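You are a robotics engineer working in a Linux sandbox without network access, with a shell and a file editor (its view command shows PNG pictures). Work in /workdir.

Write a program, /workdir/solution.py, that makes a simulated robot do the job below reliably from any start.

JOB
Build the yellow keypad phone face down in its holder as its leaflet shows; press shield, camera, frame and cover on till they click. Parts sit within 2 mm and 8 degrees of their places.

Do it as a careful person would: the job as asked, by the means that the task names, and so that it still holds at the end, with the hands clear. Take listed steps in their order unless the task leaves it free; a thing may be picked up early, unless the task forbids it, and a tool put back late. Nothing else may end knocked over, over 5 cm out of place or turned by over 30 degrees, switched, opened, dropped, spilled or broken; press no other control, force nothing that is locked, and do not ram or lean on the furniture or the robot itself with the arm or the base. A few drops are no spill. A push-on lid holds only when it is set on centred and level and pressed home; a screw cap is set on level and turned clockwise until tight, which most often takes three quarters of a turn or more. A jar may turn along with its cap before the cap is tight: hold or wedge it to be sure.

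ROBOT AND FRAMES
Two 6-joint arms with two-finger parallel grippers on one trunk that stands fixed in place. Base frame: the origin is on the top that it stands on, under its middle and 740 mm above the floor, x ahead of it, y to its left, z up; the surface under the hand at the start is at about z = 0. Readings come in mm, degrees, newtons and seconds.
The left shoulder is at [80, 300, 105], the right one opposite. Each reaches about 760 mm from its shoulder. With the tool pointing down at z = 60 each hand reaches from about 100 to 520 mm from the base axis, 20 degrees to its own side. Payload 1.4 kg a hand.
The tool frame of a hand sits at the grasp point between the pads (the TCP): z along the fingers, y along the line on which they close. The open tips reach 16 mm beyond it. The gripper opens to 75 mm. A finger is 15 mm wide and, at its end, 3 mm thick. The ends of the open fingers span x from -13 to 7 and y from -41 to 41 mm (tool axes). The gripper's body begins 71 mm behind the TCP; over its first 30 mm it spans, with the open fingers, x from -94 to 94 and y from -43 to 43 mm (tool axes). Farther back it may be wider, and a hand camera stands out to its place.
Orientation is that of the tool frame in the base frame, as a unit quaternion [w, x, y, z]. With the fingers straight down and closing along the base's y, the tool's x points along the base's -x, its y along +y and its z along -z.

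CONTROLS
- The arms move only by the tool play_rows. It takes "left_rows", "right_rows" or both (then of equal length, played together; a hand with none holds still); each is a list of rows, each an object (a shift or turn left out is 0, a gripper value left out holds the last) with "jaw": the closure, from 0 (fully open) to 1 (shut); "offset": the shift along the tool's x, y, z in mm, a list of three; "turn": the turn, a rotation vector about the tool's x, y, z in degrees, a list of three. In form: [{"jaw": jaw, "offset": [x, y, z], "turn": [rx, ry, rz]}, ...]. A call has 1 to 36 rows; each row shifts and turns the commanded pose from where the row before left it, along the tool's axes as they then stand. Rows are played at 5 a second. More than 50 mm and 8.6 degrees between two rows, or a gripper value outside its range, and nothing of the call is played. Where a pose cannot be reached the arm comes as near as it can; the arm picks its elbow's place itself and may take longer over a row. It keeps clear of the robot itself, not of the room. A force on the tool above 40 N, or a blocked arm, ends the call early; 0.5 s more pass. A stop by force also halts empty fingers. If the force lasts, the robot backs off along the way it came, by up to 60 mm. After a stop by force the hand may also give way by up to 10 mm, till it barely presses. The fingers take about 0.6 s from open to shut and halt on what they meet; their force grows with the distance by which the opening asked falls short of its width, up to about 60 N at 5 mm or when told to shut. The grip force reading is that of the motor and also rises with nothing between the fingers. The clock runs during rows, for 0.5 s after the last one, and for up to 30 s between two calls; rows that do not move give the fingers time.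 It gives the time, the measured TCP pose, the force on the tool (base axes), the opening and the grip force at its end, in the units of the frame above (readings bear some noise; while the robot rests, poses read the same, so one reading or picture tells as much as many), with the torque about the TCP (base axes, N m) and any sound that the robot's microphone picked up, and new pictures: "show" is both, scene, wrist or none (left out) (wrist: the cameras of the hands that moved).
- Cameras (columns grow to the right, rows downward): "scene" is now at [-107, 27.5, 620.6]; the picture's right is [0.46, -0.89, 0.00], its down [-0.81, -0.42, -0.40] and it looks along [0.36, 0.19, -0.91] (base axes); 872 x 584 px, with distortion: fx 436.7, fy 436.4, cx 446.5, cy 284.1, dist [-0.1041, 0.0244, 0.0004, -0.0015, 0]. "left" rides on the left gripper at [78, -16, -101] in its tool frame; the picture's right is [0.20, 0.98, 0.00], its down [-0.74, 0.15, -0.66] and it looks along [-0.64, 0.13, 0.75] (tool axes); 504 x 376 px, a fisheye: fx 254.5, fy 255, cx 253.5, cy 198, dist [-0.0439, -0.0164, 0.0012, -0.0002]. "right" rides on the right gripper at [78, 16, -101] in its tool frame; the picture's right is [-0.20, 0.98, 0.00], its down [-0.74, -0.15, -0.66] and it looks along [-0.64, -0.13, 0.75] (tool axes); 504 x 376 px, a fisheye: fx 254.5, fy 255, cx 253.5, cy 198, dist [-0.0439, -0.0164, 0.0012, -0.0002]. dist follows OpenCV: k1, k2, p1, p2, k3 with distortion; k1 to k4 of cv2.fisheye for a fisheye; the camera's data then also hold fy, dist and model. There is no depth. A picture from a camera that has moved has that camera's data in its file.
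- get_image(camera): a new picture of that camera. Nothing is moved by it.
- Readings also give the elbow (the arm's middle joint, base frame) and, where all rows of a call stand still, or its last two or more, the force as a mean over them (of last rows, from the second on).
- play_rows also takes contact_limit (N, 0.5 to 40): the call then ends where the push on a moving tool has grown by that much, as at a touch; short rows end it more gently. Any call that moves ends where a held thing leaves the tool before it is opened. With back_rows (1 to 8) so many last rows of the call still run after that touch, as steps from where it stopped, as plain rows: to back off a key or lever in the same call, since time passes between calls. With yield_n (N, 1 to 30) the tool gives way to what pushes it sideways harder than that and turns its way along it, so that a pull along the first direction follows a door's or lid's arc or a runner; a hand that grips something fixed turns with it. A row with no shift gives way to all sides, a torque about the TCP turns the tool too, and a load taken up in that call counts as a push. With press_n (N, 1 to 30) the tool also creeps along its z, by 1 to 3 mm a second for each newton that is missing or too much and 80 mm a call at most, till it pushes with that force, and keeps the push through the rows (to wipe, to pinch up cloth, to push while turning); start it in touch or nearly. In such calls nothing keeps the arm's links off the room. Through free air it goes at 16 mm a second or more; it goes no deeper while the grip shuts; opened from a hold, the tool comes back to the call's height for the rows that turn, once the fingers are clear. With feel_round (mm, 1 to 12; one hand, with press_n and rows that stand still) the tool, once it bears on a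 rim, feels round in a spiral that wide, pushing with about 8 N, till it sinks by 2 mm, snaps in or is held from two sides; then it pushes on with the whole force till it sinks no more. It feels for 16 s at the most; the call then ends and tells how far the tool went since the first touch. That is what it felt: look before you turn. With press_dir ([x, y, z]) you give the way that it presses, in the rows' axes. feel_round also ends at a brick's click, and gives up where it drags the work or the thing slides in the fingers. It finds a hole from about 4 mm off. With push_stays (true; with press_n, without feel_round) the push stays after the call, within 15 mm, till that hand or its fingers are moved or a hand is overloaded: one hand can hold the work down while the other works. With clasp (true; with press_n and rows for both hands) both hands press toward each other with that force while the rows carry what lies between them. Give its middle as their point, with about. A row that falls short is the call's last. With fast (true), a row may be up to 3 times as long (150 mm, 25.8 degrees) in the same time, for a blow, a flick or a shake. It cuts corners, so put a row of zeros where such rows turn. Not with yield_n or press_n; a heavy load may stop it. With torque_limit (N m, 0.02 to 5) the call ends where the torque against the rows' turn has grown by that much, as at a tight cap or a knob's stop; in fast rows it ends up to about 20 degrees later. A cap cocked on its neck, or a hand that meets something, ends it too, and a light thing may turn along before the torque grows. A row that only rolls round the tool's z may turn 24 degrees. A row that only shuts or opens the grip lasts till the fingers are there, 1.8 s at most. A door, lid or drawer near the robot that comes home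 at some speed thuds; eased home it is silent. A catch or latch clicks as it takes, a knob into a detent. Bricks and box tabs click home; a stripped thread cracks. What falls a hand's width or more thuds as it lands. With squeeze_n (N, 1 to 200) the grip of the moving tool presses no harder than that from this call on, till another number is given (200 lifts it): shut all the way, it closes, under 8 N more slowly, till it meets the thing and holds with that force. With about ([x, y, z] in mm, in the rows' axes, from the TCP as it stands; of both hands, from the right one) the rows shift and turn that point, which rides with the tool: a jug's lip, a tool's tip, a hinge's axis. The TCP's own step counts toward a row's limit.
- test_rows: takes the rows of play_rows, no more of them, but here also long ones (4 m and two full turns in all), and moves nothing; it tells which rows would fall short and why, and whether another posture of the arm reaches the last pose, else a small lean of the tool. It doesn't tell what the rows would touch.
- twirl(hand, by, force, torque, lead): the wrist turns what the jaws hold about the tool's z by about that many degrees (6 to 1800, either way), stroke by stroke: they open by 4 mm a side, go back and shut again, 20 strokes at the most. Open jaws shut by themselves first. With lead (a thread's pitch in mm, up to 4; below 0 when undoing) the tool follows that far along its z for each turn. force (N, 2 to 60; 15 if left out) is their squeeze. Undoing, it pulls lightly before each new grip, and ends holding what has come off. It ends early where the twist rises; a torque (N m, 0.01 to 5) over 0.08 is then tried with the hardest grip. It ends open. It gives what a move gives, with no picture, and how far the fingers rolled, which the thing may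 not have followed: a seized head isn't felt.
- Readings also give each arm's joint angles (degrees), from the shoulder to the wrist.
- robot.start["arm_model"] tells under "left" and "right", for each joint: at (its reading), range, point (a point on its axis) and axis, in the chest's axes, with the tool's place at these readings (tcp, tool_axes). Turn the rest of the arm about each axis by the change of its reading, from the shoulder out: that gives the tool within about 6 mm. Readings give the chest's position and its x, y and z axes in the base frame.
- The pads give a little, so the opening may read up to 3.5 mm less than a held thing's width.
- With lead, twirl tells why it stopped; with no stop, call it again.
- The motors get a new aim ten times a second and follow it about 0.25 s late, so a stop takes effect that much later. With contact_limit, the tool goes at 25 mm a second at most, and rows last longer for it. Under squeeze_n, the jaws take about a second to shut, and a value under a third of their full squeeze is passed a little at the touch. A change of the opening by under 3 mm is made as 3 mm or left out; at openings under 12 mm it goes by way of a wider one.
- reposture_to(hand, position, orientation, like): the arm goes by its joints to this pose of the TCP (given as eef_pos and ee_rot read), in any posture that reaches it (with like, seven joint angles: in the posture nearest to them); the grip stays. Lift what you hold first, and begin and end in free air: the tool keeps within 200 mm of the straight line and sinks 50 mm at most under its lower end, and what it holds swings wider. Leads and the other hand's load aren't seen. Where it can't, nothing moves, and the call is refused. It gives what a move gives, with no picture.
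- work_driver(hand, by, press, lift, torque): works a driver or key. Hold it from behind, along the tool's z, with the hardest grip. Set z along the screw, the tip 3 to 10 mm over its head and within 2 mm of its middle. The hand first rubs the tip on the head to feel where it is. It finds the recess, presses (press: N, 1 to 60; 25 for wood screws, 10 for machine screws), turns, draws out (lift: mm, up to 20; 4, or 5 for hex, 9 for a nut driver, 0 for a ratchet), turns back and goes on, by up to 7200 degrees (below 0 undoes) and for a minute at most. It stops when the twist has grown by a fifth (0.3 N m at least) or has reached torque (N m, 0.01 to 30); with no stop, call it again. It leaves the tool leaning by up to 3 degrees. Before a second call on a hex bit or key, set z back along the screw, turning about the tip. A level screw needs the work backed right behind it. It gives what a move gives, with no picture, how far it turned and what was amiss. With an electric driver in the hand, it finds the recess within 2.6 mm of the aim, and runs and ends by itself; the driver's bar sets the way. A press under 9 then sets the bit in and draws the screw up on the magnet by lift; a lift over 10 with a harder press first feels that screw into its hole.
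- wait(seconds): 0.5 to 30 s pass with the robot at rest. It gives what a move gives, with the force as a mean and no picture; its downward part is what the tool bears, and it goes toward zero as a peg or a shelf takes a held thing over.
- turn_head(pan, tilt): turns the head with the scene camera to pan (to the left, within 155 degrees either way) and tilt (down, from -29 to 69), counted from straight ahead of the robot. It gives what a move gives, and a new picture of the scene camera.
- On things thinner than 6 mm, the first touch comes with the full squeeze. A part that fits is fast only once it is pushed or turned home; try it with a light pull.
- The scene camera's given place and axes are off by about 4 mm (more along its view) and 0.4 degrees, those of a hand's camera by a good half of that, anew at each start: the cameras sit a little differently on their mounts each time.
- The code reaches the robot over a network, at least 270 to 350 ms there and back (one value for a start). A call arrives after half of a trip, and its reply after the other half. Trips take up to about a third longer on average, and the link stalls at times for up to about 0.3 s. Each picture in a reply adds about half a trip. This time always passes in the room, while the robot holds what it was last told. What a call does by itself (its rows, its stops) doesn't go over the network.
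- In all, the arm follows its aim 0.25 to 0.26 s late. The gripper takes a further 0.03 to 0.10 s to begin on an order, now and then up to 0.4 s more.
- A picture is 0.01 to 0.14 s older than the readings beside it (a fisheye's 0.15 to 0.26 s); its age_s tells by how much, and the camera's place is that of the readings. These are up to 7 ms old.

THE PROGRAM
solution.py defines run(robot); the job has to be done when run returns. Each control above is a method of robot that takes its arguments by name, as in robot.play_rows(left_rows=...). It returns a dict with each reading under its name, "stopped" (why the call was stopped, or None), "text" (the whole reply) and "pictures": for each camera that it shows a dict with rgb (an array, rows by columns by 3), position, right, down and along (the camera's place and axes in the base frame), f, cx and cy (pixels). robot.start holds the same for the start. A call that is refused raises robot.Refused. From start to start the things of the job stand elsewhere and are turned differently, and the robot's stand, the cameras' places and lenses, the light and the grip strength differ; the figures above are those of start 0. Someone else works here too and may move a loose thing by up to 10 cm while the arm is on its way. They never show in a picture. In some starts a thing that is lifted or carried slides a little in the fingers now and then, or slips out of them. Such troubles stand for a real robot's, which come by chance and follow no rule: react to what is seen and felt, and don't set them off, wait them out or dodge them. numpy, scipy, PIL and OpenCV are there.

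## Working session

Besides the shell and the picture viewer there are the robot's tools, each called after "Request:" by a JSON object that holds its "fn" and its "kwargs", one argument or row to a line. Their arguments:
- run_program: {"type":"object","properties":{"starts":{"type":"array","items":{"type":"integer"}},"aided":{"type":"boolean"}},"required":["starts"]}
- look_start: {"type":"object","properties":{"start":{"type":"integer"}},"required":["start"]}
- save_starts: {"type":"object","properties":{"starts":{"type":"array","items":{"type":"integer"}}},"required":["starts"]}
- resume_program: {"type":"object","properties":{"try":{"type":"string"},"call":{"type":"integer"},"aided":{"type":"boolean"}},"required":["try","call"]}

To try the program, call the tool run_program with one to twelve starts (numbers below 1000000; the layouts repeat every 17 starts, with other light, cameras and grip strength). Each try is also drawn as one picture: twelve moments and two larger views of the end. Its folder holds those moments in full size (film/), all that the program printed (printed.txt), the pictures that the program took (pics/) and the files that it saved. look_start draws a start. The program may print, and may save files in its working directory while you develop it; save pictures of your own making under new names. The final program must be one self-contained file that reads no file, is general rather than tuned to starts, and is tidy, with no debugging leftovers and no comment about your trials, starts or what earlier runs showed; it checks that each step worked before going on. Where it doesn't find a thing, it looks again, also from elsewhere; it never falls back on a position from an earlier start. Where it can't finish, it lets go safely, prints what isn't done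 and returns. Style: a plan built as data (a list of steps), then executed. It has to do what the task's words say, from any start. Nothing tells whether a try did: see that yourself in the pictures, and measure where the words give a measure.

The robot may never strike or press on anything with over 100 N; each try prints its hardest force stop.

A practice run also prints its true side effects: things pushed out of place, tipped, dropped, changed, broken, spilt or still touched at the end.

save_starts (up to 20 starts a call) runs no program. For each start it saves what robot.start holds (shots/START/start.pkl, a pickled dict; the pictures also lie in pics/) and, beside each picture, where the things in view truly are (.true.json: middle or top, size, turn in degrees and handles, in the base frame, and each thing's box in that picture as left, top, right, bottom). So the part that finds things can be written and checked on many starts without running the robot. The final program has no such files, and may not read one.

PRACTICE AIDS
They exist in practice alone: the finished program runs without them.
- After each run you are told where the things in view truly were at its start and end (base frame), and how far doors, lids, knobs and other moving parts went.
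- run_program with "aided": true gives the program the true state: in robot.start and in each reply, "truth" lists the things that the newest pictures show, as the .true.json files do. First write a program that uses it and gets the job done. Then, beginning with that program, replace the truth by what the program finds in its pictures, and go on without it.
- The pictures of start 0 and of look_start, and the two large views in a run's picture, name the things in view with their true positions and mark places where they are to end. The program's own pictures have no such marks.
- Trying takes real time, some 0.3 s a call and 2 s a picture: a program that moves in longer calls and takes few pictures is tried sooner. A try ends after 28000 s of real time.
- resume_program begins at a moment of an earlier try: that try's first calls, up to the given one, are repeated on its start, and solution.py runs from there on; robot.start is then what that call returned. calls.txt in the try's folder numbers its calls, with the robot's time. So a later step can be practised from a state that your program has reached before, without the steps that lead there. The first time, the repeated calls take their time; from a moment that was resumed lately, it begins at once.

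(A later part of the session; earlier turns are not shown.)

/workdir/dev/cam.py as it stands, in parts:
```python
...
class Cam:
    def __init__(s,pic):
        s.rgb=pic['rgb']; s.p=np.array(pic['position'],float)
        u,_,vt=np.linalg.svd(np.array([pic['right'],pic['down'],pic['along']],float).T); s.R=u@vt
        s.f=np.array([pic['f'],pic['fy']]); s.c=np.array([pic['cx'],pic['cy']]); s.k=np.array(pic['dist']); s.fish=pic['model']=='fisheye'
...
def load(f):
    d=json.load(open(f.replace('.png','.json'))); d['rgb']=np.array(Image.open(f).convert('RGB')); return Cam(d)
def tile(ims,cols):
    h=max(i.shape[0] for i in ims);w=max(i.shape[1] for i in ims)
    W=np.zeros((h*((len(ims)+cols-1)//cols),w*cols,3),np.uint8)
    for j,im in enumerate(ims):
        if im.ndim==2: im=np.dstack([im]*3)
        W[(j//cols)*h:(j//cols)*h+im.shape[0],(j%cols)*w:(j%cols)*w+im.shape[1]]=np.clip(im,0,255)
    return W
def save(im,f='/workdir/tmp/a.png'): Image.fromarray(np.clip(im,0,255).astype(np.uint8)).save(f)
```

View /workdir/tmp/a.png

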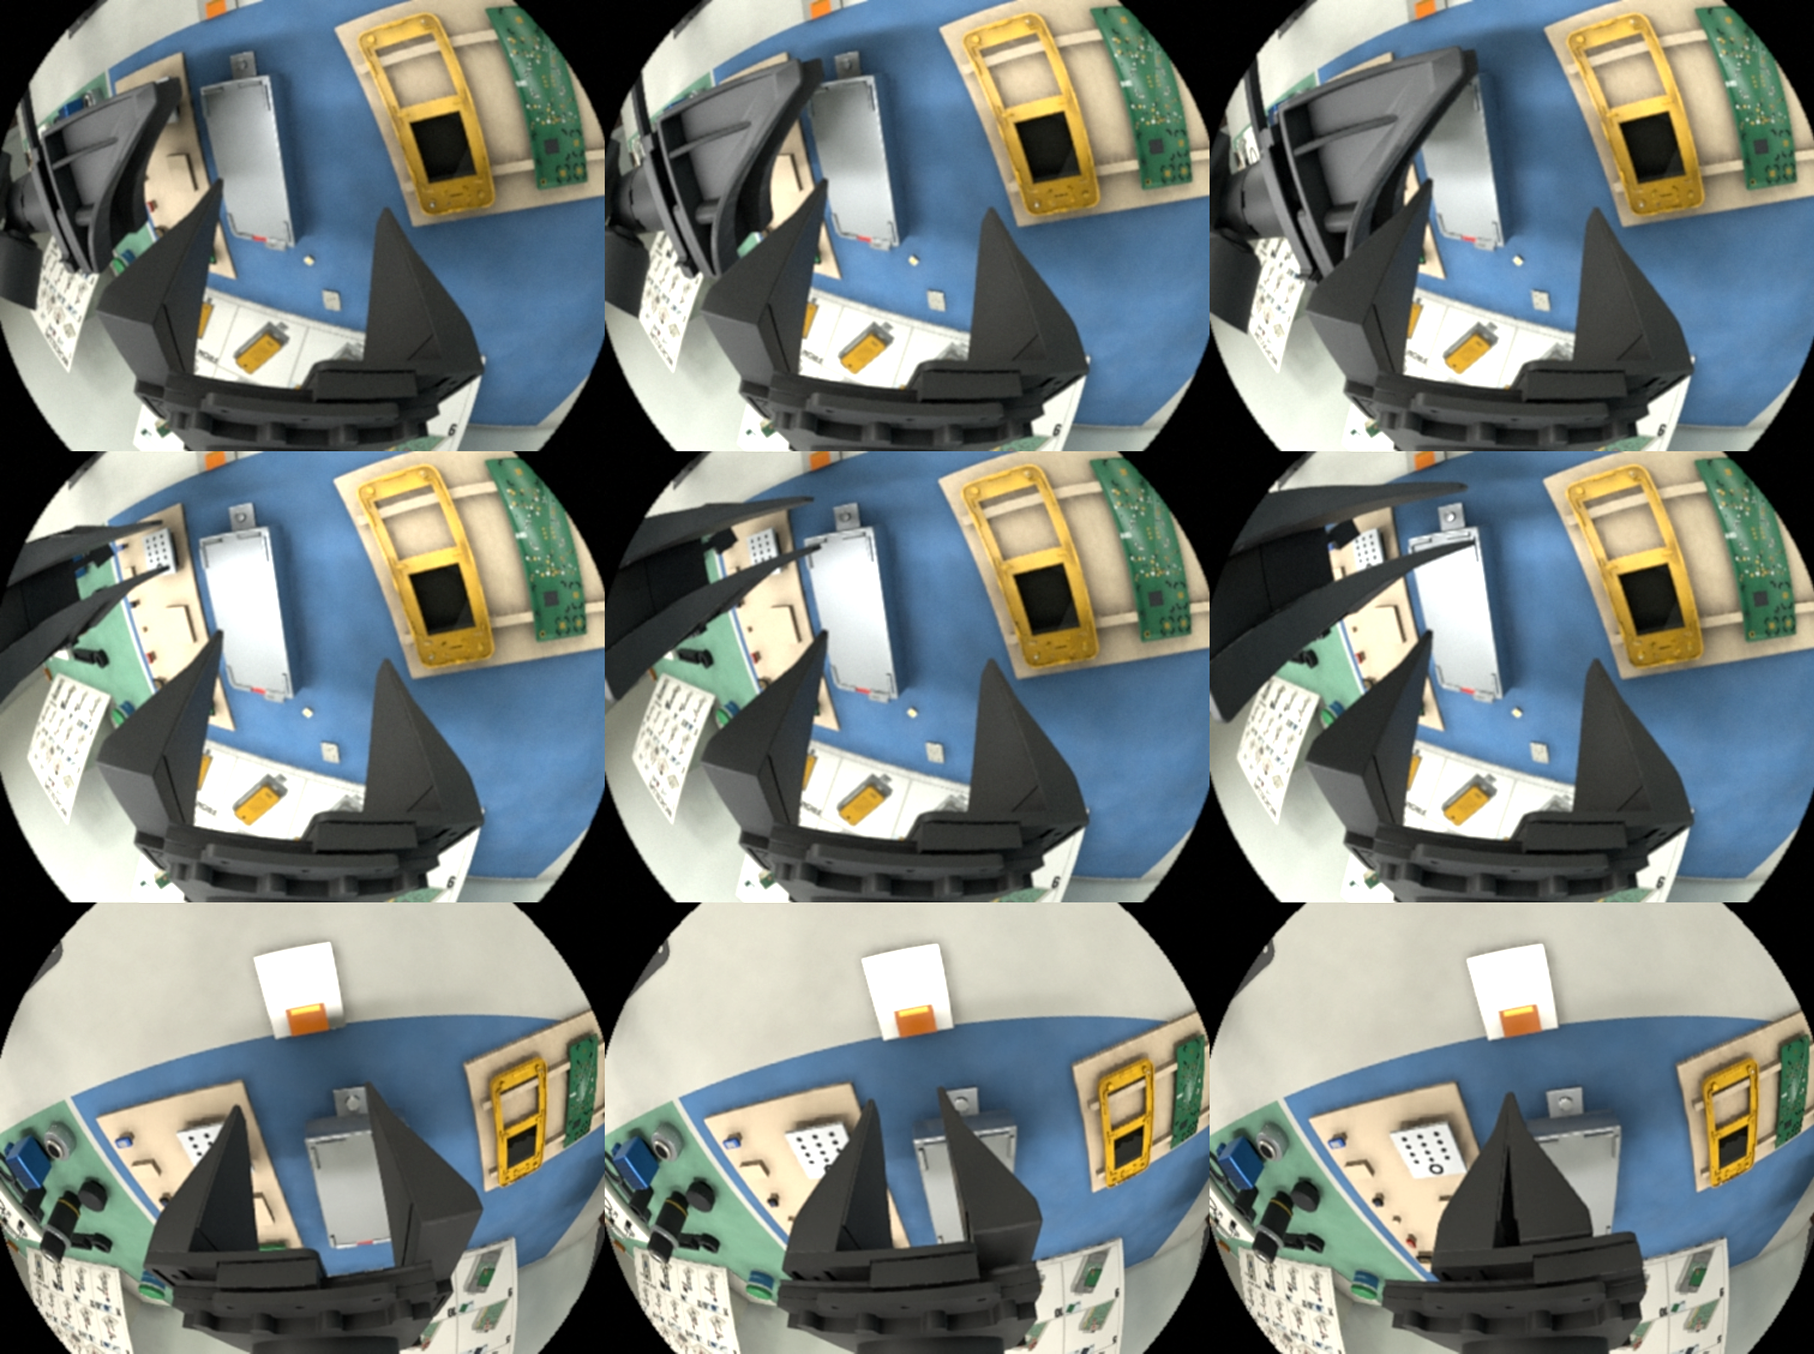

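```bash
cd /workdir/dev; cat > data.py <<'E'
from cam import *
from kin import Kin
import glob
RUNS={'003':1,'004':10,'005':13,'006':7}
def views(run):
    st=RUNS[run]
    log=pickle.load(open(glob.glob(f'/workdir/runs/{run}_*/log.pkl')[0],'rb'))
    out=[]
    for tag,side,cp,cR,o in log:
        if o.get('pictures') and side in o['pictures']:
            c=Cam(o['pictures'][side]); c.tag=tag; c.side=side; c.o={k:v for k,v in o.items() if k not in('pictures','truth')}; c.cp=cp;c.cR=cR; c.run=run; c.i=len(out); out.append(c)
    return out
def truth(st):
    d={}
    for c in ['scene','left','right']:
        for t in json.load(open(f'/workdir/shots/{st}/pics/000_{c}.true.json'))['things']: d[t['name']]=t
    return d
E
python3 - <<'E'
from data import *
V=views('006'); T=truth(7)
print([(v.i,v.tag[:4]) for v in V][:45])
ims=[]
for v in V:
    if v.tag in('ringer speaker','square camera','blue earpiece','key','bat','shield','disp') and v.i%2==1 :
        ims.append(cv2.resize(v.rgb[10:190,130:370],None,fx=2,fy=2,interpolation=cv2.INTER_CUBIC))
ims+=[cv2.resize(v.rgb[10:190,130:370],None,fx=2,fy=2,interpolation=cv2.INTER_CUBIC) for v in V if v.tag=='holder'][1::3]
save(tile(ims[:16],4))
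E
```

```text
[(0, 'ring'), (1, 'ring'), (2, 'ring'), (3, 'ring'), (4, 'ring'), (5, 'squa'), (6, 'squa'), (7, 'squa'), (8, 'squa'), (9, 'squa'), (10, 'blue'), (11, 'blue'), (12, 'blue'), (13, 'blue'), (14, 'blue'), (15, 'key'), (16, 'key'), (17, 'key'), (18, 'bat'), (19, 'bat'), (20, 'bat'), (21, 'bat'), (22, 'disp'), (23, 'disp'), (24, 'disp'), (25, 'hold'), (26, 'hold'), (27, 'hold'), (28, 'hold'), (29, 'hold'), (30, 'hold'), (31, 'hold'), (32, 'hold'), (33, 'hold'), (34, 'hold'), (35, 'hold'), (36, 'hold'), (37, 'rfin'), (38, 'rfin'), (39, 'rfin'), (40, 'rfin'), (41, 'rfin'), (42, 'rfin'), (43, 'rfin'), (44, 'dith')]
```

View /workdir/tmp/a.png

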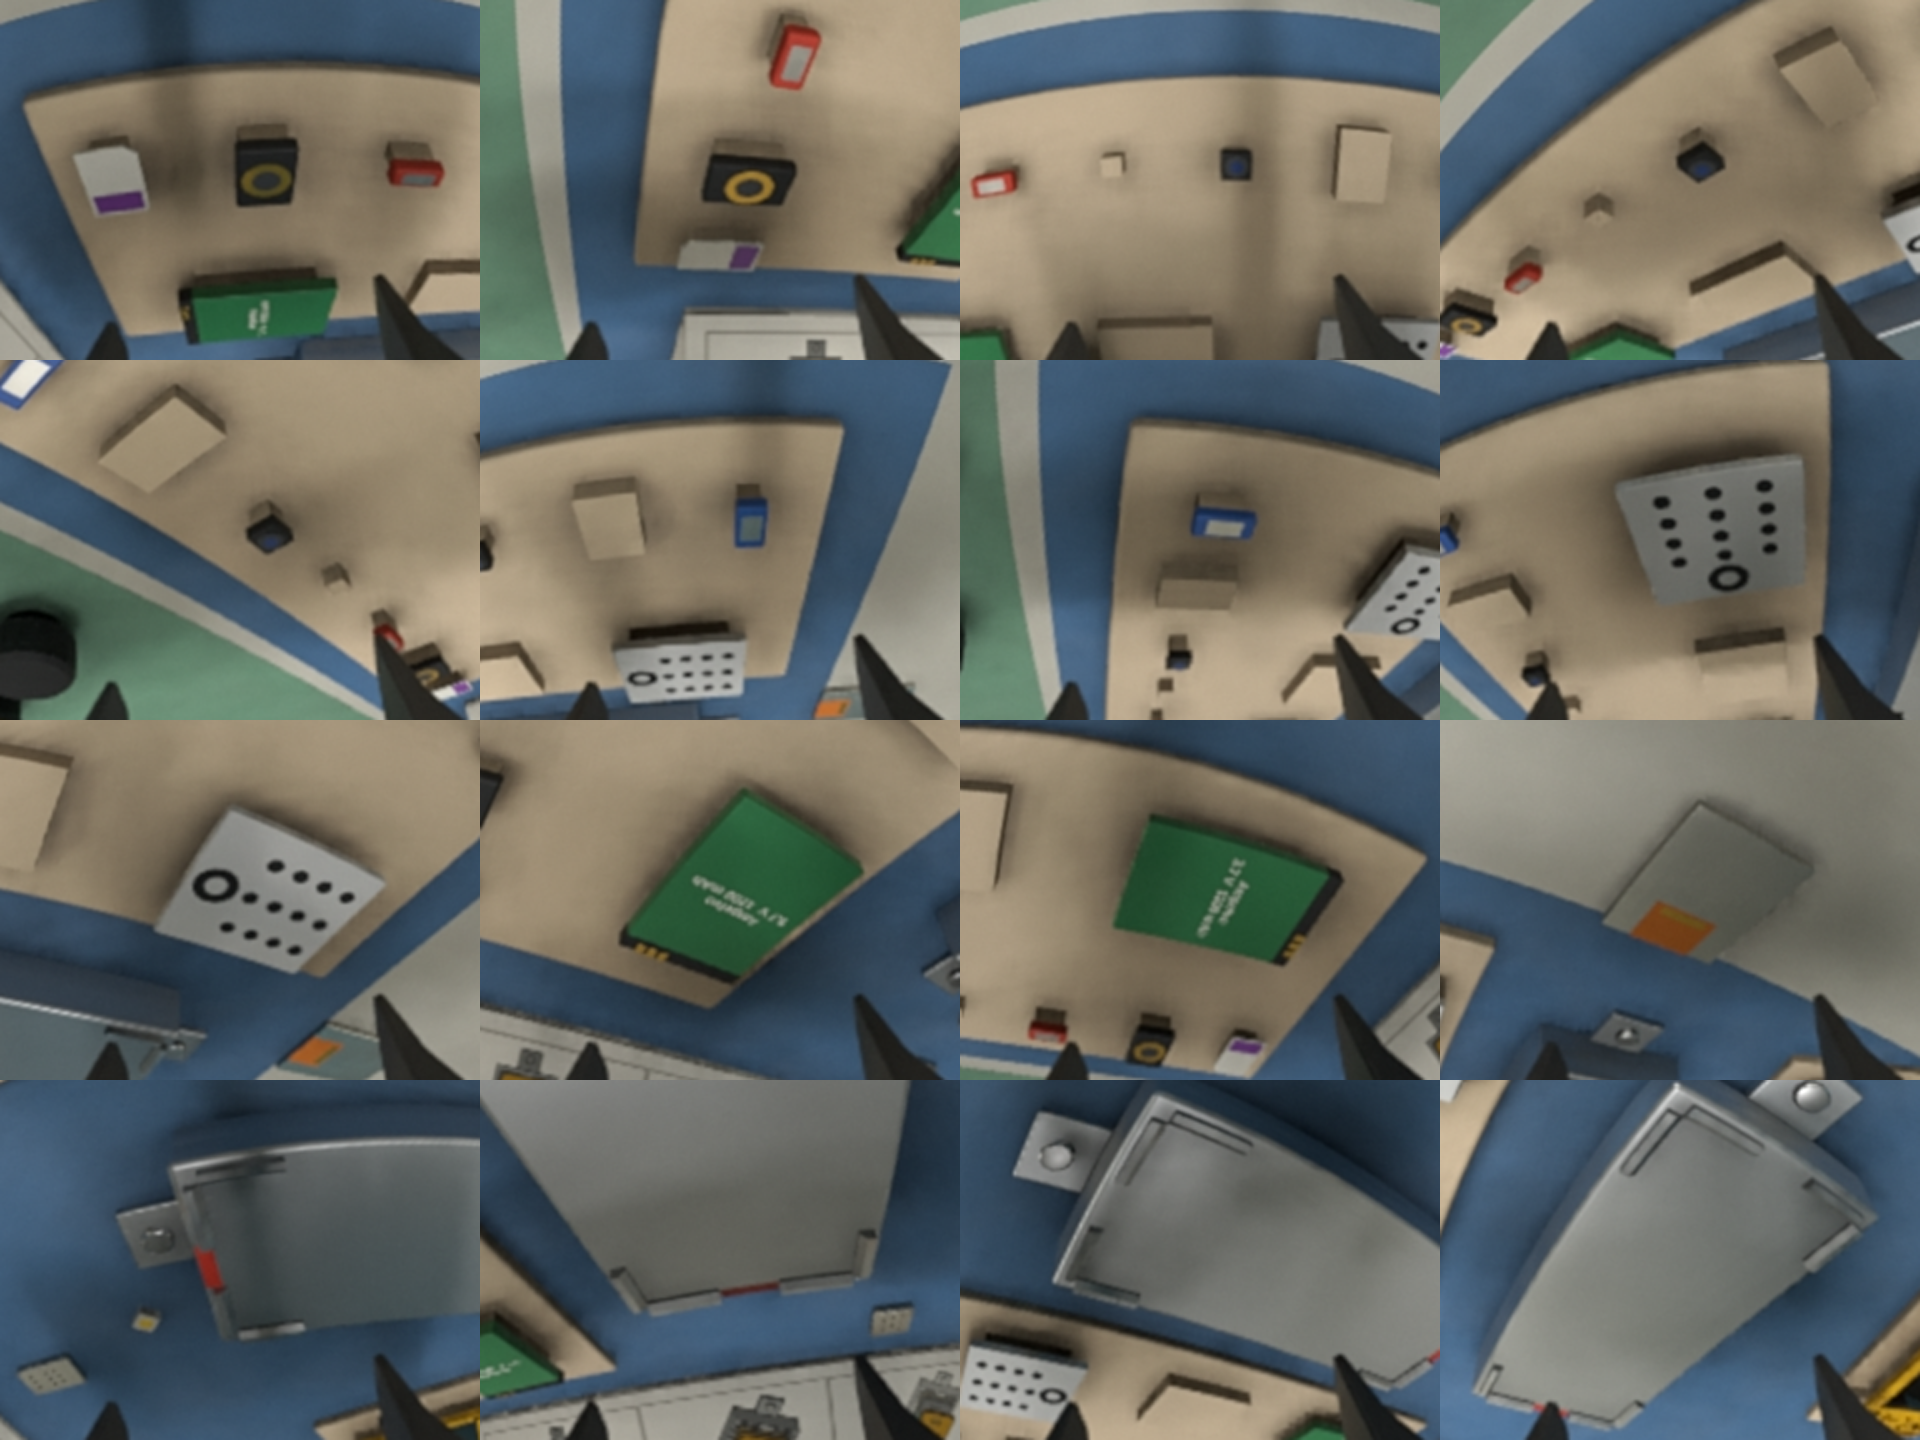

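```bash
cd /workdir/dev; mkdir -p src; cat > src/a_geom.py <<'E'
# ---------------------------------------------------------------- geometry


def turn(axis, degrees):
    """Rotation matrix about a named axis or a unit vector."""
    vector = np.eye(3)["xyz".index(axis)] if isinstance(axis, str) else np.asarray(axis, float)
    return cv2.Rodrigues(vector * np.radians(degrees))[0]


def rotvec(rotation):
    """Rotation vector in degrees."""
    return Rotation.from_matrix(rotation).as_rotvec(degrees=True)


def pose(position=(0, 0, 0), rotation=None):
    matrix = np.eye(4)
    matrix[:3, 3] = position
    if rotation is not None:
        matrix[:3, :3] = rotation
    return matrix


def flat(x, y, z, yaw=0.0):
    """A level pose."""
    return pose((x, y, z), turn("z", yaw))


def inv(matrix):
    return pose(-matrix[:3, :3].T @ matrix[:3, 3], matrix[:3, :3].T)


def carry(matrix, points):
    return np.asarray(points, float) @ matrix[:3, :3].T + matrix[:3, 3]


def nudge(step):
    """The pose of a small step: shift in mm, then rotation vector in degrees."""
    return pose(step[:3], turn(step[3:], 1.0))


def step_of(matrix):
    return np.r_[matrix[:3, 3], rotvec(matrix[:3, :3])]


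def yaw_of(matrix):
    return np.degrees(np.arctan2(matrix[1, 0] - matrix[0, 1], matrix[0, 0] + matrix[1, 1]))


def tilt_of(matrix):
    return np.degrees(np.arccos(np.clip(abs(matrix[2, 2]), 0, 1)))


def wrap(degrees, period=360.0):
    return (degrees + period / 2) % period - period / 2


def upright(axes):
    """The rotation nearest to three rounded axes."""
    left, _, right = np.linalg.svd(np.array(axes, float).T)
    return left @ right


def skew(v):
    return np.array([[0, -v[2], v[1]], [v[2], 0, -v[0]], [-v[1], v[0], 0]])


def adjoint(matrix):
    """Turns a small step of a pose's frame into the same step of its parent frame."""
    rotation = matrix[:3, :3]
    lever = skew(matrix[:3, 3]) @ rotation * np.pi / 180
    return np.block([[rotation, lever], [np.zeros((3, 3)), rotation]])
E
cat > src/b_shape.py <<'E'
# ---------------------------------------------------------------- shapes


def box(x, y, width, length, low, high, colour, radius=0.0):
    """An upright prism over a rectangle, with rounded corners if a radius is given."""
    outline = []
    for quarter, (sx, sy) in enumerate([(1, 1), (-1, 1), (-1, -1), (1, -1)]):
        for angle in np.radians(90 * quarter + np.linspace(0, 90, 5 if radius else 1)):
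            outline.append((x + sx * (width / 2 - radius) + radius * np.cos(angle),
                            y + sy * (length / 2 - radius) + radius * np.sin(angle)))
    return [(np.array(outline), low, high, colour)]


def disc(x, y, diameter, low, high, colour):
    angles = np.linspace(0, 2 * np.pi, 14, endpoint=False)
    return [(np.c_[x + diameter / 2 * np.cos(angles), y + diameter / 2 * np.sin(angles)], low, high, colour)]


def ring(outer, inner):
    """The wall between two outlines that have the same number of corners."""
    (out, low, high, colour), (hole, *_) = outer[0], inner[0]
    return [(np.r_[out, out[:1], hole[:1], hole[::-1]], low, high, colour)]


def guides(x, y, width, length, leg_x, leg_y, thick, low, high, colour):
    """Four corner brackets round a seat."""
    prisms = []
    for sx in (-1, 1):
        for sy in (-1, 1):
            prisms += box(x + sx * (width - leg_x) / 2, y + sy * (length + thick) / 2, leg_x, thick, low, high, colour)
            prisms += box(x + sx * (width + thick) / 2, y + sy * (length - leg_y) / 2, thick, leg_y, low, high, colour)
    return prisms


def moved(prisms, x, y, z, yaw=0.0):
    spin = turn("z", yaw)[:2, :2]
    return [(outline @ spin.T + (x, y), low + z, high + z, colour) for outline, low, high, colour in prisms]


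class Shape:
    """Prisms broken into coloured faces, in the order in which a view from above paints them."""

    def __init__(self, prisms, level):
        self.prisms, self.level = prisms, level
        floors = sorted({high for outline, _, high, _ in prisms if np.ptp(outline, axis=0).min() > 20})
        faces = []
        for order, (outline, low, high, colour) in enumerate(prisms):
            top, side = colour if np.ndim(colour) == 2 else (colour, np.multiply(colour, SIDE_SHADE))
            faces.append(((high, 1, order), np.c_[outline, np.full(len(outline), high)], top, (0, 0, 1)))
            cuts = [low] + [z for z in floors if low < z < high] + [high] if high > low else []
            for z0, z1 in zip(cuts, cuts[1:]):
                for a, b in zip(outline, np.roll(outline, -1, axis=0)):
                    corners = np.array([(*a, z0), (*b, z0), (*b, z1), (*a, z1)])
                    faces.append(((z1, 0, order), corners, side, (b[1] - a[1], a[0] - b[0], 0)))
        faces.sort(key=lambda face: face[0])
        self.points = np.concatenate([face[1] for face in faces])
        self.ends = np.cumsum([0] + [len(face[1]) for face in faces])
        self.colours = [tuple(float(c) for c in face[2]) + (255.0,) for face in faces]
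        self.normals = np.array([face[3] for face in faces], float)
        self.low, self.high = self.points.min(0), self.points.max(0)
E
cat > src/c_vision.py <<'E'
# ---------------------------------------------------------------- pictures

OPPONENT = np.array([[0.22, 0.22, 0.22], [0.7, -0.7, 0.0], [0.35, 0.35, -0.7]], np.float32)
FINE = 3


class Picture:
    """One picture with its lens; `hidden` marks the pixels that show nothing of the table."""

    def __init__(self, data):
        self.rgb = np.asarray(data["rgb"], np.float32)
        self.read = pose(data["position"], upright([data["right"], data["down"], data["along"]]))
        self.focal = np.array([data["f"], data.get("fy", data["f"])])
        self.centre = np.array([data["cx"], data["cy"]])
        self.dist = np.array(data["dist"], float)
        self.fisheye = data["model"] == "fisheye"
        self.hidden = np.zeros(self.rgb.shape[:2], np.uint8)
        if self.fisheye:
            rows, columns = np.indices(self.hidden.shape)
            self.hidden[np.hypot(columns - self.centre[0], rows - self.centre[1]) > 0.93 * self.focal[0]] = 1

    def project(self, points):
        """Pixels of points given in the camera's frame."""
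        k = self.dist
        if self.fisheye:
            radius = np.hypot(points[..., 0], points[..., 1]) + 1e-9
            angle = np.minimum(np.arctan2(radius, points[..., 2]), 1.4)
            a2 = angle * angle
            bent = angle * (1 + a2 * (k[0] + a2 * (k[1] + a2 * (k[2] + a2 * k[3]))))
            return points[..., :2] * (bent / radius)[..., None] * self.focal + self.centre
        depth = np.maximum(points[..., 2], 1.0)
        x, y = np.clip(points[..., 0] / depth, -1.6, 1.6), np.clip(points[..., 1] / depth, -1.6, 1.6)
        r2 = x * x + y * y
        bent = 1 + r2 * (k[0] + r2 * (k[1] + r2 * k[4]))
        return np.stack([x * bent + 2 * k[2] * x * y + k[3] * (r2 + 2 * x * x),
                         y * bent + k[2] * (r2 + 2 * y * y) + 2 * k[3] * x * y], -1) * self.focal + self.centre

    def outline(self, points):
        """The pixels covered by the convex hull of points given in the camera's frame."""
        hull = cv2.convexHull((points[:, :2] / np.maximum(points[:, 2:], 1.0)).astype(np.float32))[:, 0]
        edge = np.concatenate([np.linspace(a, b, 8, endpoint=False) for a, b in zip(hull, np.roll(hull, -1, 0))])
        pixels = self.project(np.c_[edge, np.ones(len(edge))])
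        return cv2.fillPoly(np.zeros_like(self.hidden), [np.round(pixels * 16).astype(np.int32)], 1, shift=4)


class Sheet:
    """A rectangle of a level plane in some thing's frame, on which picture and model are compared."""

    def __init__(self, low, high, level, cell):
        self.cell, self.level = cell, level
        self.size = (np.ceil((np.subtract(high[:2], low[:2])) / cell / 4) * 4).astype(int)
        self.origin = (np.add(high[:2], low[:2]) - (self.size - 1) * cell) / 2

    def points(self, stride, rim=0):
        """The middles of blocks of cells."""
        x, y = ((np.arange(-rim, n // stride + rim) * stride + (stride - 1) / 2) * self.cell + o
                for n, o in zip(self.size, self.origin))
        return np.stack(np.broadcast_arrays(x[None, :], y[:, None], self.level), -1)

    def sample(self, picture, thing, hidden=None):
        """The picture laid on the sheet and where it is valid; `thing` is in the camera's frame."""
        pixels = picture.project(carry(thing, self.points(4, rim=1))).astype(np.float32)
        pixels = np.ascontiguousarray(cv2.resize(pixels, None, fx=4, fy=4)[4:-4, 4:-4])
        hidden = picture.hidden if hidden is None else picture.hidden | hidden
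        image = cv2.remap(picture.rgb, pixels, None, cv2.INTER_LINEAR, borderMode=cv2.BORDER_REPLICATE)
        valid = cv2.remap(1 - hidden, pixels, None, cv2.INTER_NEAREST)
        return image, valid.astype(np.float32)

    def paint(self, shape, eye, place=None):
        """The shape as seen from the eye: its colours and how much of each cell it covers."""
        place = np.eye(4) if place is None else place
        points = carry(place, shape.points)
        spots = eye[:2] + (points[:, :2] - eye[:2]) * ((eye[2] - self.level) / (eye[2] - points[:, 2:]))
        spots = np.round((((spots - self.origin) / self.cell + 0.5) * FINE - 0.5) * 16).astype(np.int32)
        facing = np.einsum("ij,ij->i", shape.normals, carry(inv(place), eye) - shape.points[shape.ends[:-1]]) > 0
        canvas = np.zeros((self.size[1] * FINE, self.size[0] * FINE, 4), np.uint8)
        for face in np.flatnonzero(facing):
            cv2.fillPoly(canvas, [spots[shape.ends[face]:shape.ends[face + 1]]], shape.colours[face], shift=4)
        canvas = cv2.resize(canvas, tuple(self.size), interpolation=cv2.INTER_AREA).astype(np.float32)
        return canvas[..., :3], canvas[..., 3] / 255


def blur(image, sigma):
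    return cv2.GaussianBlur(image, (0, 0), sigma, borderType=cv2.BORDER_REPLICATE)


def spread(image, weight, sigma):
    """Local weighted mean of an image."""
    return blur(image * weight[..., None], sigma) / (blur(weight, sigma) + 1e-4)[..., None]


def contrast(image, valid, floor=2.5):
    """Edges of brightness and colour, each scaled to the contrast around it."""
    colours = image @ OPPONENT.T
    band = spread(colours, valid, 0.8) - spread(colours, valid, 3.0)
    energy = blur((band * band).sum(-1) * valid, 3.5) / (blur(valid, 3.5) + 1e-4)
    return band * (valid / np.sqrt(energy + floor * floor))[..., None]


def grow(mask, cells):
    kernel = cv2.getStructuringElement(cv2.MORPH_ELLIPSE, (2 * cells + 1, 2 * cells + 1))
    return cv2.dilate(mask.astype(np.uint8), kernel).astype(bool)


def dress(colours, cover, image, valid, soft):
    """The painted model in the picture's light, before the picture's own background."""
    inside = (cover > 0.99) * valid
    gain = ((image * inside[..., None]).sum((0, 1)) + 200) / ((colours * inside[..., None]).sum((0, 1)) + 200)
    gain = np.clip(gain, gain.mean() / 1.15, gain.mean() * 1.15)
    outside = ~grow(cover > 0.01, 3) * valid
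    mean = (image * outside[..., None]).sum((0, 1)) / (outside.sum() + 1e-3)
    ground = spread(image - mean, outside, 4.0) + mean
    return blur(np.minimum(colours * gain, 255) + ground * (1 - cover[..., None]), soft).astype(np.float32)


def fit(picture, shape, guess, doubt, cell, rounds=6, hidden=None, start=None, window=None):
    """Aligns a shape with the picture.

    `guess` is its pose in the camera's frame and `doubt` the covariance of that guess in its own frame.
    Returns the pose, the information that the picture gave on it, the match and the share in view.
    """
    low, high = (shape.low, shape.high) if window is None else window
    margin = 10 * cell + 0.8 * max(shape.high[2] - shape.level, min(shape.level - shape.low[2], 8))
    sheet = Sheet(np.subtract(low, margin), np.add(high, margin), shape.level, cell)
    blocks = sheet.points(4).reshape(-1, 3)
    thing, firm = guess if start is None else start, np.linalg.inv(doubt)
    for index in range(rounds):
        eye = inv(thing)[:3, 3]
        image, valid = sheet.sample(picture, thing, hidden)
        if index % 3 == 0:
            colours, cover = sheet.paint(shape, eye)
            near = grow(cover > 0.01, 3)
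            pixel = np.linalg.norm(eye - (0, 0, shape.level)) / picture.focal[0]
            model = dress(colours, cover, image, valid, max(0.5, 0.9 * pixel / cell))
        seen, drawn = contrast(image, valid), contrast(model, valid)
        use = near * ~grow(valid < 0.5, 1)
        agree = blur((seen * drawn).sum(-1), 3.0) / np.sqrt(
            blur((seen * seen).sum(-1), 3.0) * blur((drawn * drawn).sum(-1), 3.0) + 1e-2)
        weight = use * (0.03 + np.clip(agree, 0, 1) ** 2)
        gy, gx = np.gradient(drawn, axis=(0, 1))
        error = drawn - seen
        sums = np.stack([(a * b).sum(-1) * weight for a, b in
                         ((gx, gx), (gx, gy), (gy, gy), (gx, error), (gy, error))], -1).astype(np.float32)
        sums = sums.reshape(sheet.size[1] // 4, 4, sheet.size[0] // 4, 4, 5).sum((1, 3)).reshape(-1, 5)
        keep = sums[:, 0] + sums[:, 2] > 1e-4
        sums, spots = sums[keep], blocks[keep]
        motion = np.zeros((len(spots), 3, 6))
        motion[:, :, :3] = np.eye(3)
        motion[:, :, 3:] = np.cross(np.eye(3)[None], spots[:, None]).transpose(0, 2, 1) * np.pi / 180
        slant = (spots - eye)[:, :2] / (spots - eye)[:, 2:]
        flow = (motion[:, :2] - slant[..., None] * motion[:, 2:]) / cell
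        information = np.einsum("nia,nij,njb->ab", flow, sums[:, [[0, 1], [1, 2]]], flow, optimize=True) * TRUST
        pull = np.einsum("nia,ni->a", flow, sums[:, 3:]) * TRUST
        step = np.linalg.solve(information + firm, 1.3 * pull - firm @ step_of(inv(guess) @ thing))
        thing = thing @ nudge(step)
        if index >= 3 and np.abs(flow @ step).max(initial=0) < 0.08:
            break
    power = (drawn * drawn).sum(-1) * use
    match = float((agree * power).sum() / (power.sum() + 1e-3))
    return thing, information, match, float((valid * cover).sum() / (cover.sum() + 1e-3))


def search(picture, shape, guess, reach, yaws, cell, hidden=None, count=1, ground=None, scales=(0.0,)):
    """Slides and turns a shape in its own plane round a guess; the best (match, pose) pairs, best first."""
    radius = np.hypot(*np.maximum(-shape.low, shape.high)[:2]) + 6 * cell
    found = []
    for lift in scales:
        base = guess @ pose((0, 0, lift))
        field = Sheet(np.full(2, -reach - radius), np.full(2, reach + radius), shape.level, cell)
        image, valid = field.sample(picture, base, hidden)
        seen = contrast(image, valid)
        energy = (seen * seen).sum(-1) + 0.35
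        eye = inv(base)[:3, 3]
        pixel = np.linalg.norm(eye) / picture.focal[0]
        backdrop = ground if ground is not None else np.median(image[valid > 0], 0) if valid.any() else np.zeros(3)
        for yaw in yaws:
            corners = carry(flat(0, 0, 0, yaw), shape.points)
            extent = np.minimum(np.abs(corners).max(0) + 5 * cell, radius)
            patch = Sheet(-extent, extent, shape.level, cell)
            colours, cover = patch.paint(shape, eye, flat(0, 0, 0, yaw))
            model = blur((colours + np.multiply(backdrop, 1 - cover[..., None])).astype(np.float32),
                         max(0.4, 0.8 * pixel / cell))
            near = grow(cover > 0.01, 2).astype(np.float32)
            drawn = contrast(model, np.ones_like(near)) * near[..., None]
            power = (drawn * drawn).sum(-1)
            scores = cv2.matchTemplate(seen, drawn, cv2.TM_CCORR) / np.sqrt(
                power.sum() * np.maximum(cv2.matchTemplate(energy, power, cv2.TM_CCORR), 1e-3) / power.sum()
                * (power * power).sum() / power.sum()) / np.sqrt(power.sum() ** 2 / (power * power).sum())
            offset = field.origin - patch.origin
            rows, columns = np.indices(scores.shape)
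            x, y = offset[0] + columns * cell, offset[1] + rows * cell
            scores[np.maximum(np.abs(x), np.abs(y)) > reach] = -1
            for _ in range(count):
                best = np.unravel_index(scores.argmax(), scores.shape)
                found.append((float(scores[best]), base @ flat(x[best], y[best], 0, yaw)))
                scores[np.hypot(x - x[best], y - y[best]) < radius / 2] = -1
    found.sort(key=lambda pair: -pair[0])
    distinct = []
    for score, thing in found:
        if all(np.linalg.norm(thing[:3, 3] - other[:3, 3]) > radius / 2 for _, other in distinct):
            distinct.append((score, thing))
    return distinct[:count]
E
cat > v.py <<'E'
import numpy as np, cv2, pickle, glob, json, time
from scipy.spatial.transform import Rotation
from cam import tile, save
SIDE_SHADE=0.65; TRUST=1.0
for f in ('a_geom','b_shape','c_vision'): exec(open(f'/workdir/dev/src/{f}.py').read())
np.set_printoptions(linewidth=200,suppress=True,precision=2)
RUNS={'003':1,'004':10,'005':13,'006':7}
def quat_R(q): return Rotation.from_quat([q[1],q[2],q[3],q[0]]).as_matrix()
def crude_fingers(p,side,w):
    cam=np.array([78,-16 if side=='left' else 16,-101.]); s=1 if side=='left' else -1
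    T=inv(pose(cam,upright([[0.2*s,0.98,0],[-0.74,0.15*s,-0.66],[-0.64,0.13*s,0.75]])))
    for sg in(-1,1):
        pts=[(x,sg*(w/2+y),z) for z,xs,ys in((18,(-6,6),(-2,5)),(-55,(-40,28),(-2,24)),(-80,(-40,28),(-2,26))) for x in xs for y in ys]
        p.hidden|=p.outline(carry(T,pts))
    p.hidden[285:,70:440]=1
def views(run):
    log=pickle.load(open(glob.glob(f'/workdir/runs/{run}_*/log.pkl')[0],'rb'))
    out=[]
    for tag,side,cp,cR,o in log:
        if o.get('pictures') and side in o['pictures']:
            c=Picture(o['pictures'][side]); c.tag=tag; c.side=side; c.o={k:v for k,v in o.items() if k not in('pictures','truth')}; c.cp=cp;c.cR=cR; c.run=run; c.i=len(out); out.append(c)
            c.hid0=c.hidden.copy()
            crude_fingers(c,side,o[side+'_width'])
    return out
def truth(st):
    d={}
    for c in ['scene','left','right']:
        for t in json.load(open(f'/workdir/shots/{st}/pics/000_{c}.true.json'))['things']: d[t['name']]=t
    return d
def tpose(t): return flat(*t['centre'][:2],t['foot_top_z'][0],t['yaw'])
def D(*s): return np.diag(np.array(s,float)**2)
E
cat > m0.py <<'E'
from v import *
YEL=(205,155,25); WOOD=(185,160,125); GRN=(35,110,60); DGR=(62,64,68); BLK=(20,20,20); GOLD=(190,140,40)
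shell=ring(box(0,0,56,134,0,8,YEL,7),box(0,0,53,131,0,8,YEL,5.5))+box(0,60,54,12,0,1.5,YEL,5)+box(0,23,54,66,0,1.5,YEL)+box(0,-60,54,12,0,1.5,YEL,5)+box(23.5,-32,7,50,0,1.5,YEL)+box(-23.5,-32,7,50,0,1.5,YEL)+box(0,21.5,35,44,1.5,1.5,BLK)
board=box(0,0,48,125,0,1.2,GRN)+box(6,34,12,10,1.2,2,DGR)
frame=box(0,45,56,44,0,9,DGR,7)+box(0,-53,56,28,0,9,DGR,7)+box(26,0,4,100,0,5,DGR)+box(-26,0,4,100,0,5,DGR)+box(0,30,56,30,0,5,DGR)+box(0,-40,56,16,0,5,DGR)+disc(-18,56,7,9,9,(230,220,190))+disc(-2,56,8,9,9,BLK)
cover=box(0,0,56,134,0,7,YEL,7)+disc(-18,56,6,7,7,(230,220,190))+disc(-2,56,7,7,7,BLK)
rack=box(0,0,340,160,0,6,WOOD)+box(0,42,332,6,6,13,WOOD)+box(0,-42,332,6,6,13,WOOD)
HR=Shape(rack+moved(shell,129,0,13)+moved(board,43,0,13)+moved(frame,-43,0,13)+moved(cover,-129,0,13),15)
def show(p,shape,T,cell=0.5):
    sh=Sheet(shape.low-8,shape.high+8,shape.level,cell); im,val=sh.sample(p,T); c,cv=sh.paint(shape,inv(T)[:3,3])
    e=cv2.Canny(np.clip(c,0,255).astype(np.uint8),40,80)>0; im=im*(0.4+0.8*val[...,None]); im[e]=im[e]*0.4+np.array([150,0,150]); return im[::-1]
if __name__=='__main__':
    ims=[]
    for run in('003','004','005'):
        T=truth(RUNS[run]); W=tpose(T['front shell'])@flat(-129,0,-13)
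        for p in views(run):
            if p.side!='left' or p.tag not in('cover','frame','board','shell','circuit board','front shell') and not p.tag.startswith('L'): continue
            t=time.time(); g=inv(p.read)@W
            (s,g1),=search(p,HR,g,25,[-4,-2,0,2,4],2.0,ground=(70,110,150))
            g2,H,m,vis=fit(p,HR,g,D(20,20,20,4,4,4),2.0,9,start=g1)
            g3,H,m,vis=fit(p,HR,g,D(20,20,20,4,4,4),1.0,6,start=g2)
            Ct=W@inv(g3)
            print(run,p.i,p.tag,'%.2f %.2f %.2f'%(s,m,vis),Ct[:3,3]-p.read[:3,3],rotvec(Ct[:3,:3]@p.read[:3,:3].T),'%.1fs'%(time.time()-t))
            if p.i%5==0: ims.append(show(p,HR,g3,0.6))
    save(tile(ims[:12],3))
E
python3 m0.py
```

```text
003 0 L0 0.44 0.70 0.96 [-7.85 -9.34 -3.96] [ 0.85 -4.19  1.75] 0.2s
003 1 L1 0.37 0.65 0.86 [ -8.82 -10.2   -3.72] [ 0.74 -4.3   1.44] 0.2s
003 2 L2 0.35 0.63 0.75 [-9.77 -9.64 -3.11] [ 0.96 -3.8   1.3 ] 0.2s
003 3 L3 0.36 0.68 0.78 [-5.69 -9.51 -2.88] [ 1.4  -4.02  1.45] 0.2s
003 4 L4 0.34 0.57 0.73 [-5.91 -8.94 -3.38] [ 2.18 -3.62  1.64] 0.2s
003 5 L5 0.28 0.59 0.50 [-6.27 -8.04 -1.6 ] [ 2.89 -3.24  1.77] 0.2s
003 6 L6 0.44 0.71 0.96 [-7.35 -8.12 -2.05] [ 1.63 -4.09  1.86] 0.2s
004 0 cover 0.21 0.82 0.25 [-8.32 -1.56  4.69] [-0.33 -0.45 -2.07] 0.2s
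004 1 cover 0.33 0.66 0.59 [-3.58  8.69  1.33] [-0.63 -2.58 -1.64] 0.3s
004 2 cover 0.13 0.83 0.09 [ 1.58 -3.53  4.66] [3.43 2.39 0.23] 0.3s
004 3 cover 0.21 0.63 0.27 [2.59 0.43 5.83] [ 1.76  1.79 -0.3 ] 0.3s
004 4 frame 0.30 0.67 0.61 [-5.95  5.19  3.39] [-0.23 -1.37 -1.9 ] 0.2s
004 5 frame 0.28 0.73 0.49 [-7.31 -1.13  6.75] [-0.93 -0.26 -2.13] 0.2s
004 6 frame 0.26 0.58 0.65 [-3.45  7.14  2.52] [-0.41 -2.68 -1.66] 0.2s
004 7 frame 0.17 0.73 0.22 [-6.9   4.71  2.61] [ 0.51 -1.23 -2.1 ] 0.3s
004 8 frame 0.21 0.60 0.49 [-6.73  3.63  1.03] [ 0.82 -1.29 -1.75] 0.2s
004 9 board 0.35 0.70 0.80 [-6.79  5.71  3.84] [-0.54 -1.61 -2.08] 0.2s
004 10 board 0.31 0.73 0.65 [-8.45 -2.1   7.14] [-0.65 -0.44 -2.34] 0.2s
004 11 board 0.27 0.59 0.54 [1.18 5.44 5.42] [ 0.27 -1.24 -1.99] 0.3s
004 12 board 0.17 0.65 0.31 [-5.76  3.87  2.55] [ 0.79 -1.07 -2.09] 0.3s
004 13 board 0.20 0.59 0.66 [-8.05  4.73  1.52] [ 0.7  -1.54 -2.25] 0.2s
004 14 shell 0.37 0.71 0.81 [-6.83  6.09  4.83] [-0.65 -1.57 -2.17] 0.2s
004 15 shell 0.33 0.66 0.77 [-8.88 -2.06  7.21] [-0.61 -0.38 -2.42] 0.2s
004 16 shell 0.24 0.73 0.31 [-1.08  6.53  4.69] [-0.52 -1.75 -1.68] 0.3s
004 17 shell 0.18 0.61 0.33 [-9.16  5.24  3.45] [ 0.35 -1.49 -2.62] 0.3s
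004 18 shell 0.18 0.53 0.62 [-7.58  4.44  2.53] [ 0.75 -1.09 -2.5 ] 0.3s
005 0 cover 0.25 0.58 0.52 [ 1.82  1.13 -5.31] [-2.83 -2.25  1.56] 0.3s
005 1 cover 0.26 0.76 0.30 [5.61 5.64 1.  ] [-2.36 -1.6   1.68] 0.2s
005 2 cover 0.21 0.81 0.27 [2.53 7.11 2.38] [-3.78 -2.11  0.96] 0.2s
005 3 cover 0.30 0.64 0.50 [ 1.77  0.96 -9.56] [-4.05 -1.16  1.34] 0.2s
005 4 frame 0.31 0.53 0.64 [-2.17 -3.56 -7.52] [-2.58 -0.7   2.  ] 0.3s
005 5 frame 0.21 0.42 0.64 [-3.47 -7.46 -4.54] [-2.06 -2.49  2.37] 0.3s
005 6 frame 0.30 0.57 0.73 [ 3.89  1.89 -4.95] [-3.06 -1.78  1.31] 0.2s
005 7 frame 0.25 0.50 0.69 [ 5.08  0.96 -5.32] [-3.22 -2.15  0.18] 0.2s
005 8 frame 0.23 0.57 0.50 [0.03 6.45 6.89] [-4.33 -2.07  0.16] 0.3s
005 9 frame 0.28 0.66 0.49 [2.46 8.93 5.11] [-3.85 -1.99  1.29] 0.3s
005 10 circuit board 0.33 0.70 0.65 [3.47 8.76 2.29] [-2.76 -0.97  1.7 ] 0.3s
005 11 circuit board 0.25 0.45 0.69 [3.76 5.61 0.5 ] [-1.73  0.33  1.62] 0.3s
005 12 circuit board 0.23 0.42 0.65 [ 5.57  1.3  -1.42] [-1.11 -0.06  0.75] 0.3s
005 13 circuit board 0.23 0.55 0.52 [ 4.46  2.79 -2.44] [-3.08 -0.95 -0.19] 0.3s
005 14 circuit board 0.18 0.50 0.47 [ 5.15  2.52 -2.41] [-2.92 -0.92 -1.03] 0.3s
005 15 circuit board 0.21 0.51 0.44 [ 4.15 -1.36 -3.01] [-2.87 -0.22  0.73] 0.2s
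005 16 circuit board 0.19 0.44 0.47 [-0.99 -3.31 -4.5 ] [-2.91 -0.74  2.06] 0.3s
005 17 circuit board 0.26 0.55 0.49 [ -1.5    4.41 -10.89] [-4.6   0.59  1.36] 0.3s
005 18 circuit board 0.21 0.44 0.50 [-2.43 -6.31 -5.21] [-2.74 -1.16  2.23] 0.2s
005 19 circuit board 0.25 0.43 0.64 [ 4.37 -4.49 -4.78] [-2.98 -0.64  0.87] 0.2s
005 20 circuit board 0.27 0.48 0.85 [ 7.06  0.99 -3.31] [-3.11 -0.68  0.29] 0.3s
005 21 circuit board 0.24 0.26 0.89 [ 7.59 -1.79 -0.12] [-2.07 -0.27  0.01] 0.3s
005 22 circuit board 0.24 0.31 0.89 [ 8.69 -0.47  0.21] [-2.54  0.04 -0.22] 0.3s
005 23 circuit board 0.24 0.29 0.89 [ 8.54 -0.7   0.06] [-2.43 -0.06 -0.2 ] 0.3s
005 24 front shell 0.24 0.32 0.89 [ 8.73 -0.4  -0.07] [-2.59 -0.03 -0.22] 0.3s
005 25 front shell 0.24 0.31 0.89 [ 8.36 -0.43 -0.42] [-2.56 -0.17 -0.23] 0.3s
005 26 front shell 0.21 0.42 0.63 [ 5.2  -4.86 -4.49] [-3.01 -0.73  0.89] 0.3s
005 27 front shell 0.20 0.40 0.50 [-1.1  -6.11 -6.31] [-3.17 -0.98  1.92] 0.3s
005 28 front shell 0.11 0.26 0.50 [ -4.89 -17.07  -5.45] [-1.1  -2.88  4.69] 0.3s
005 29 front shell 0.11 0.28 0.50 [ -6.   -15.85  -4.95] [-1.1  -2.87  5.01] 0.3s
005 30 front shell 0.12 0.27 0.49 [ -6.43 -16.07  -5.03] [-1.03 -2.92  5.16] 0.3s
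005 31 front shell 0.21 0.40 0.46 [ 3.29 -4.   -6.03] [-2.66  0.5   0.56] 0.3s
005 32 front shell 0.17 0.22 0.46 [  7.27 -12.22  -6.1 ] [-1.91 -0.69  1.83] 0.3s
005 33 front shell 0.13 0.35 0.66 [ 8.91 -6.24 -2.65] [-2.97 -0.5   0.54] 0.3s
005 34 front shell 0.18 0.22 0.80 [14.6  -7.07 -3.55] [-0.74 -1.25  0.25] 0.3s
005 35 front shell 0.14 0.18 0.82 [14.38 -7.27 -2.18] [-0.68 -1.05  0.51] 0.3s
005 36 front shell 0.14 0.13 0.83 [-2.49 -0.83  2.05] [-0.12  0.55 -2.35] 0.3s
005 37 front shell 0.13 0.17 0.83 [13.51 -5.98  0.26] [-0.88 -0.55  0.37] 0.3s
```

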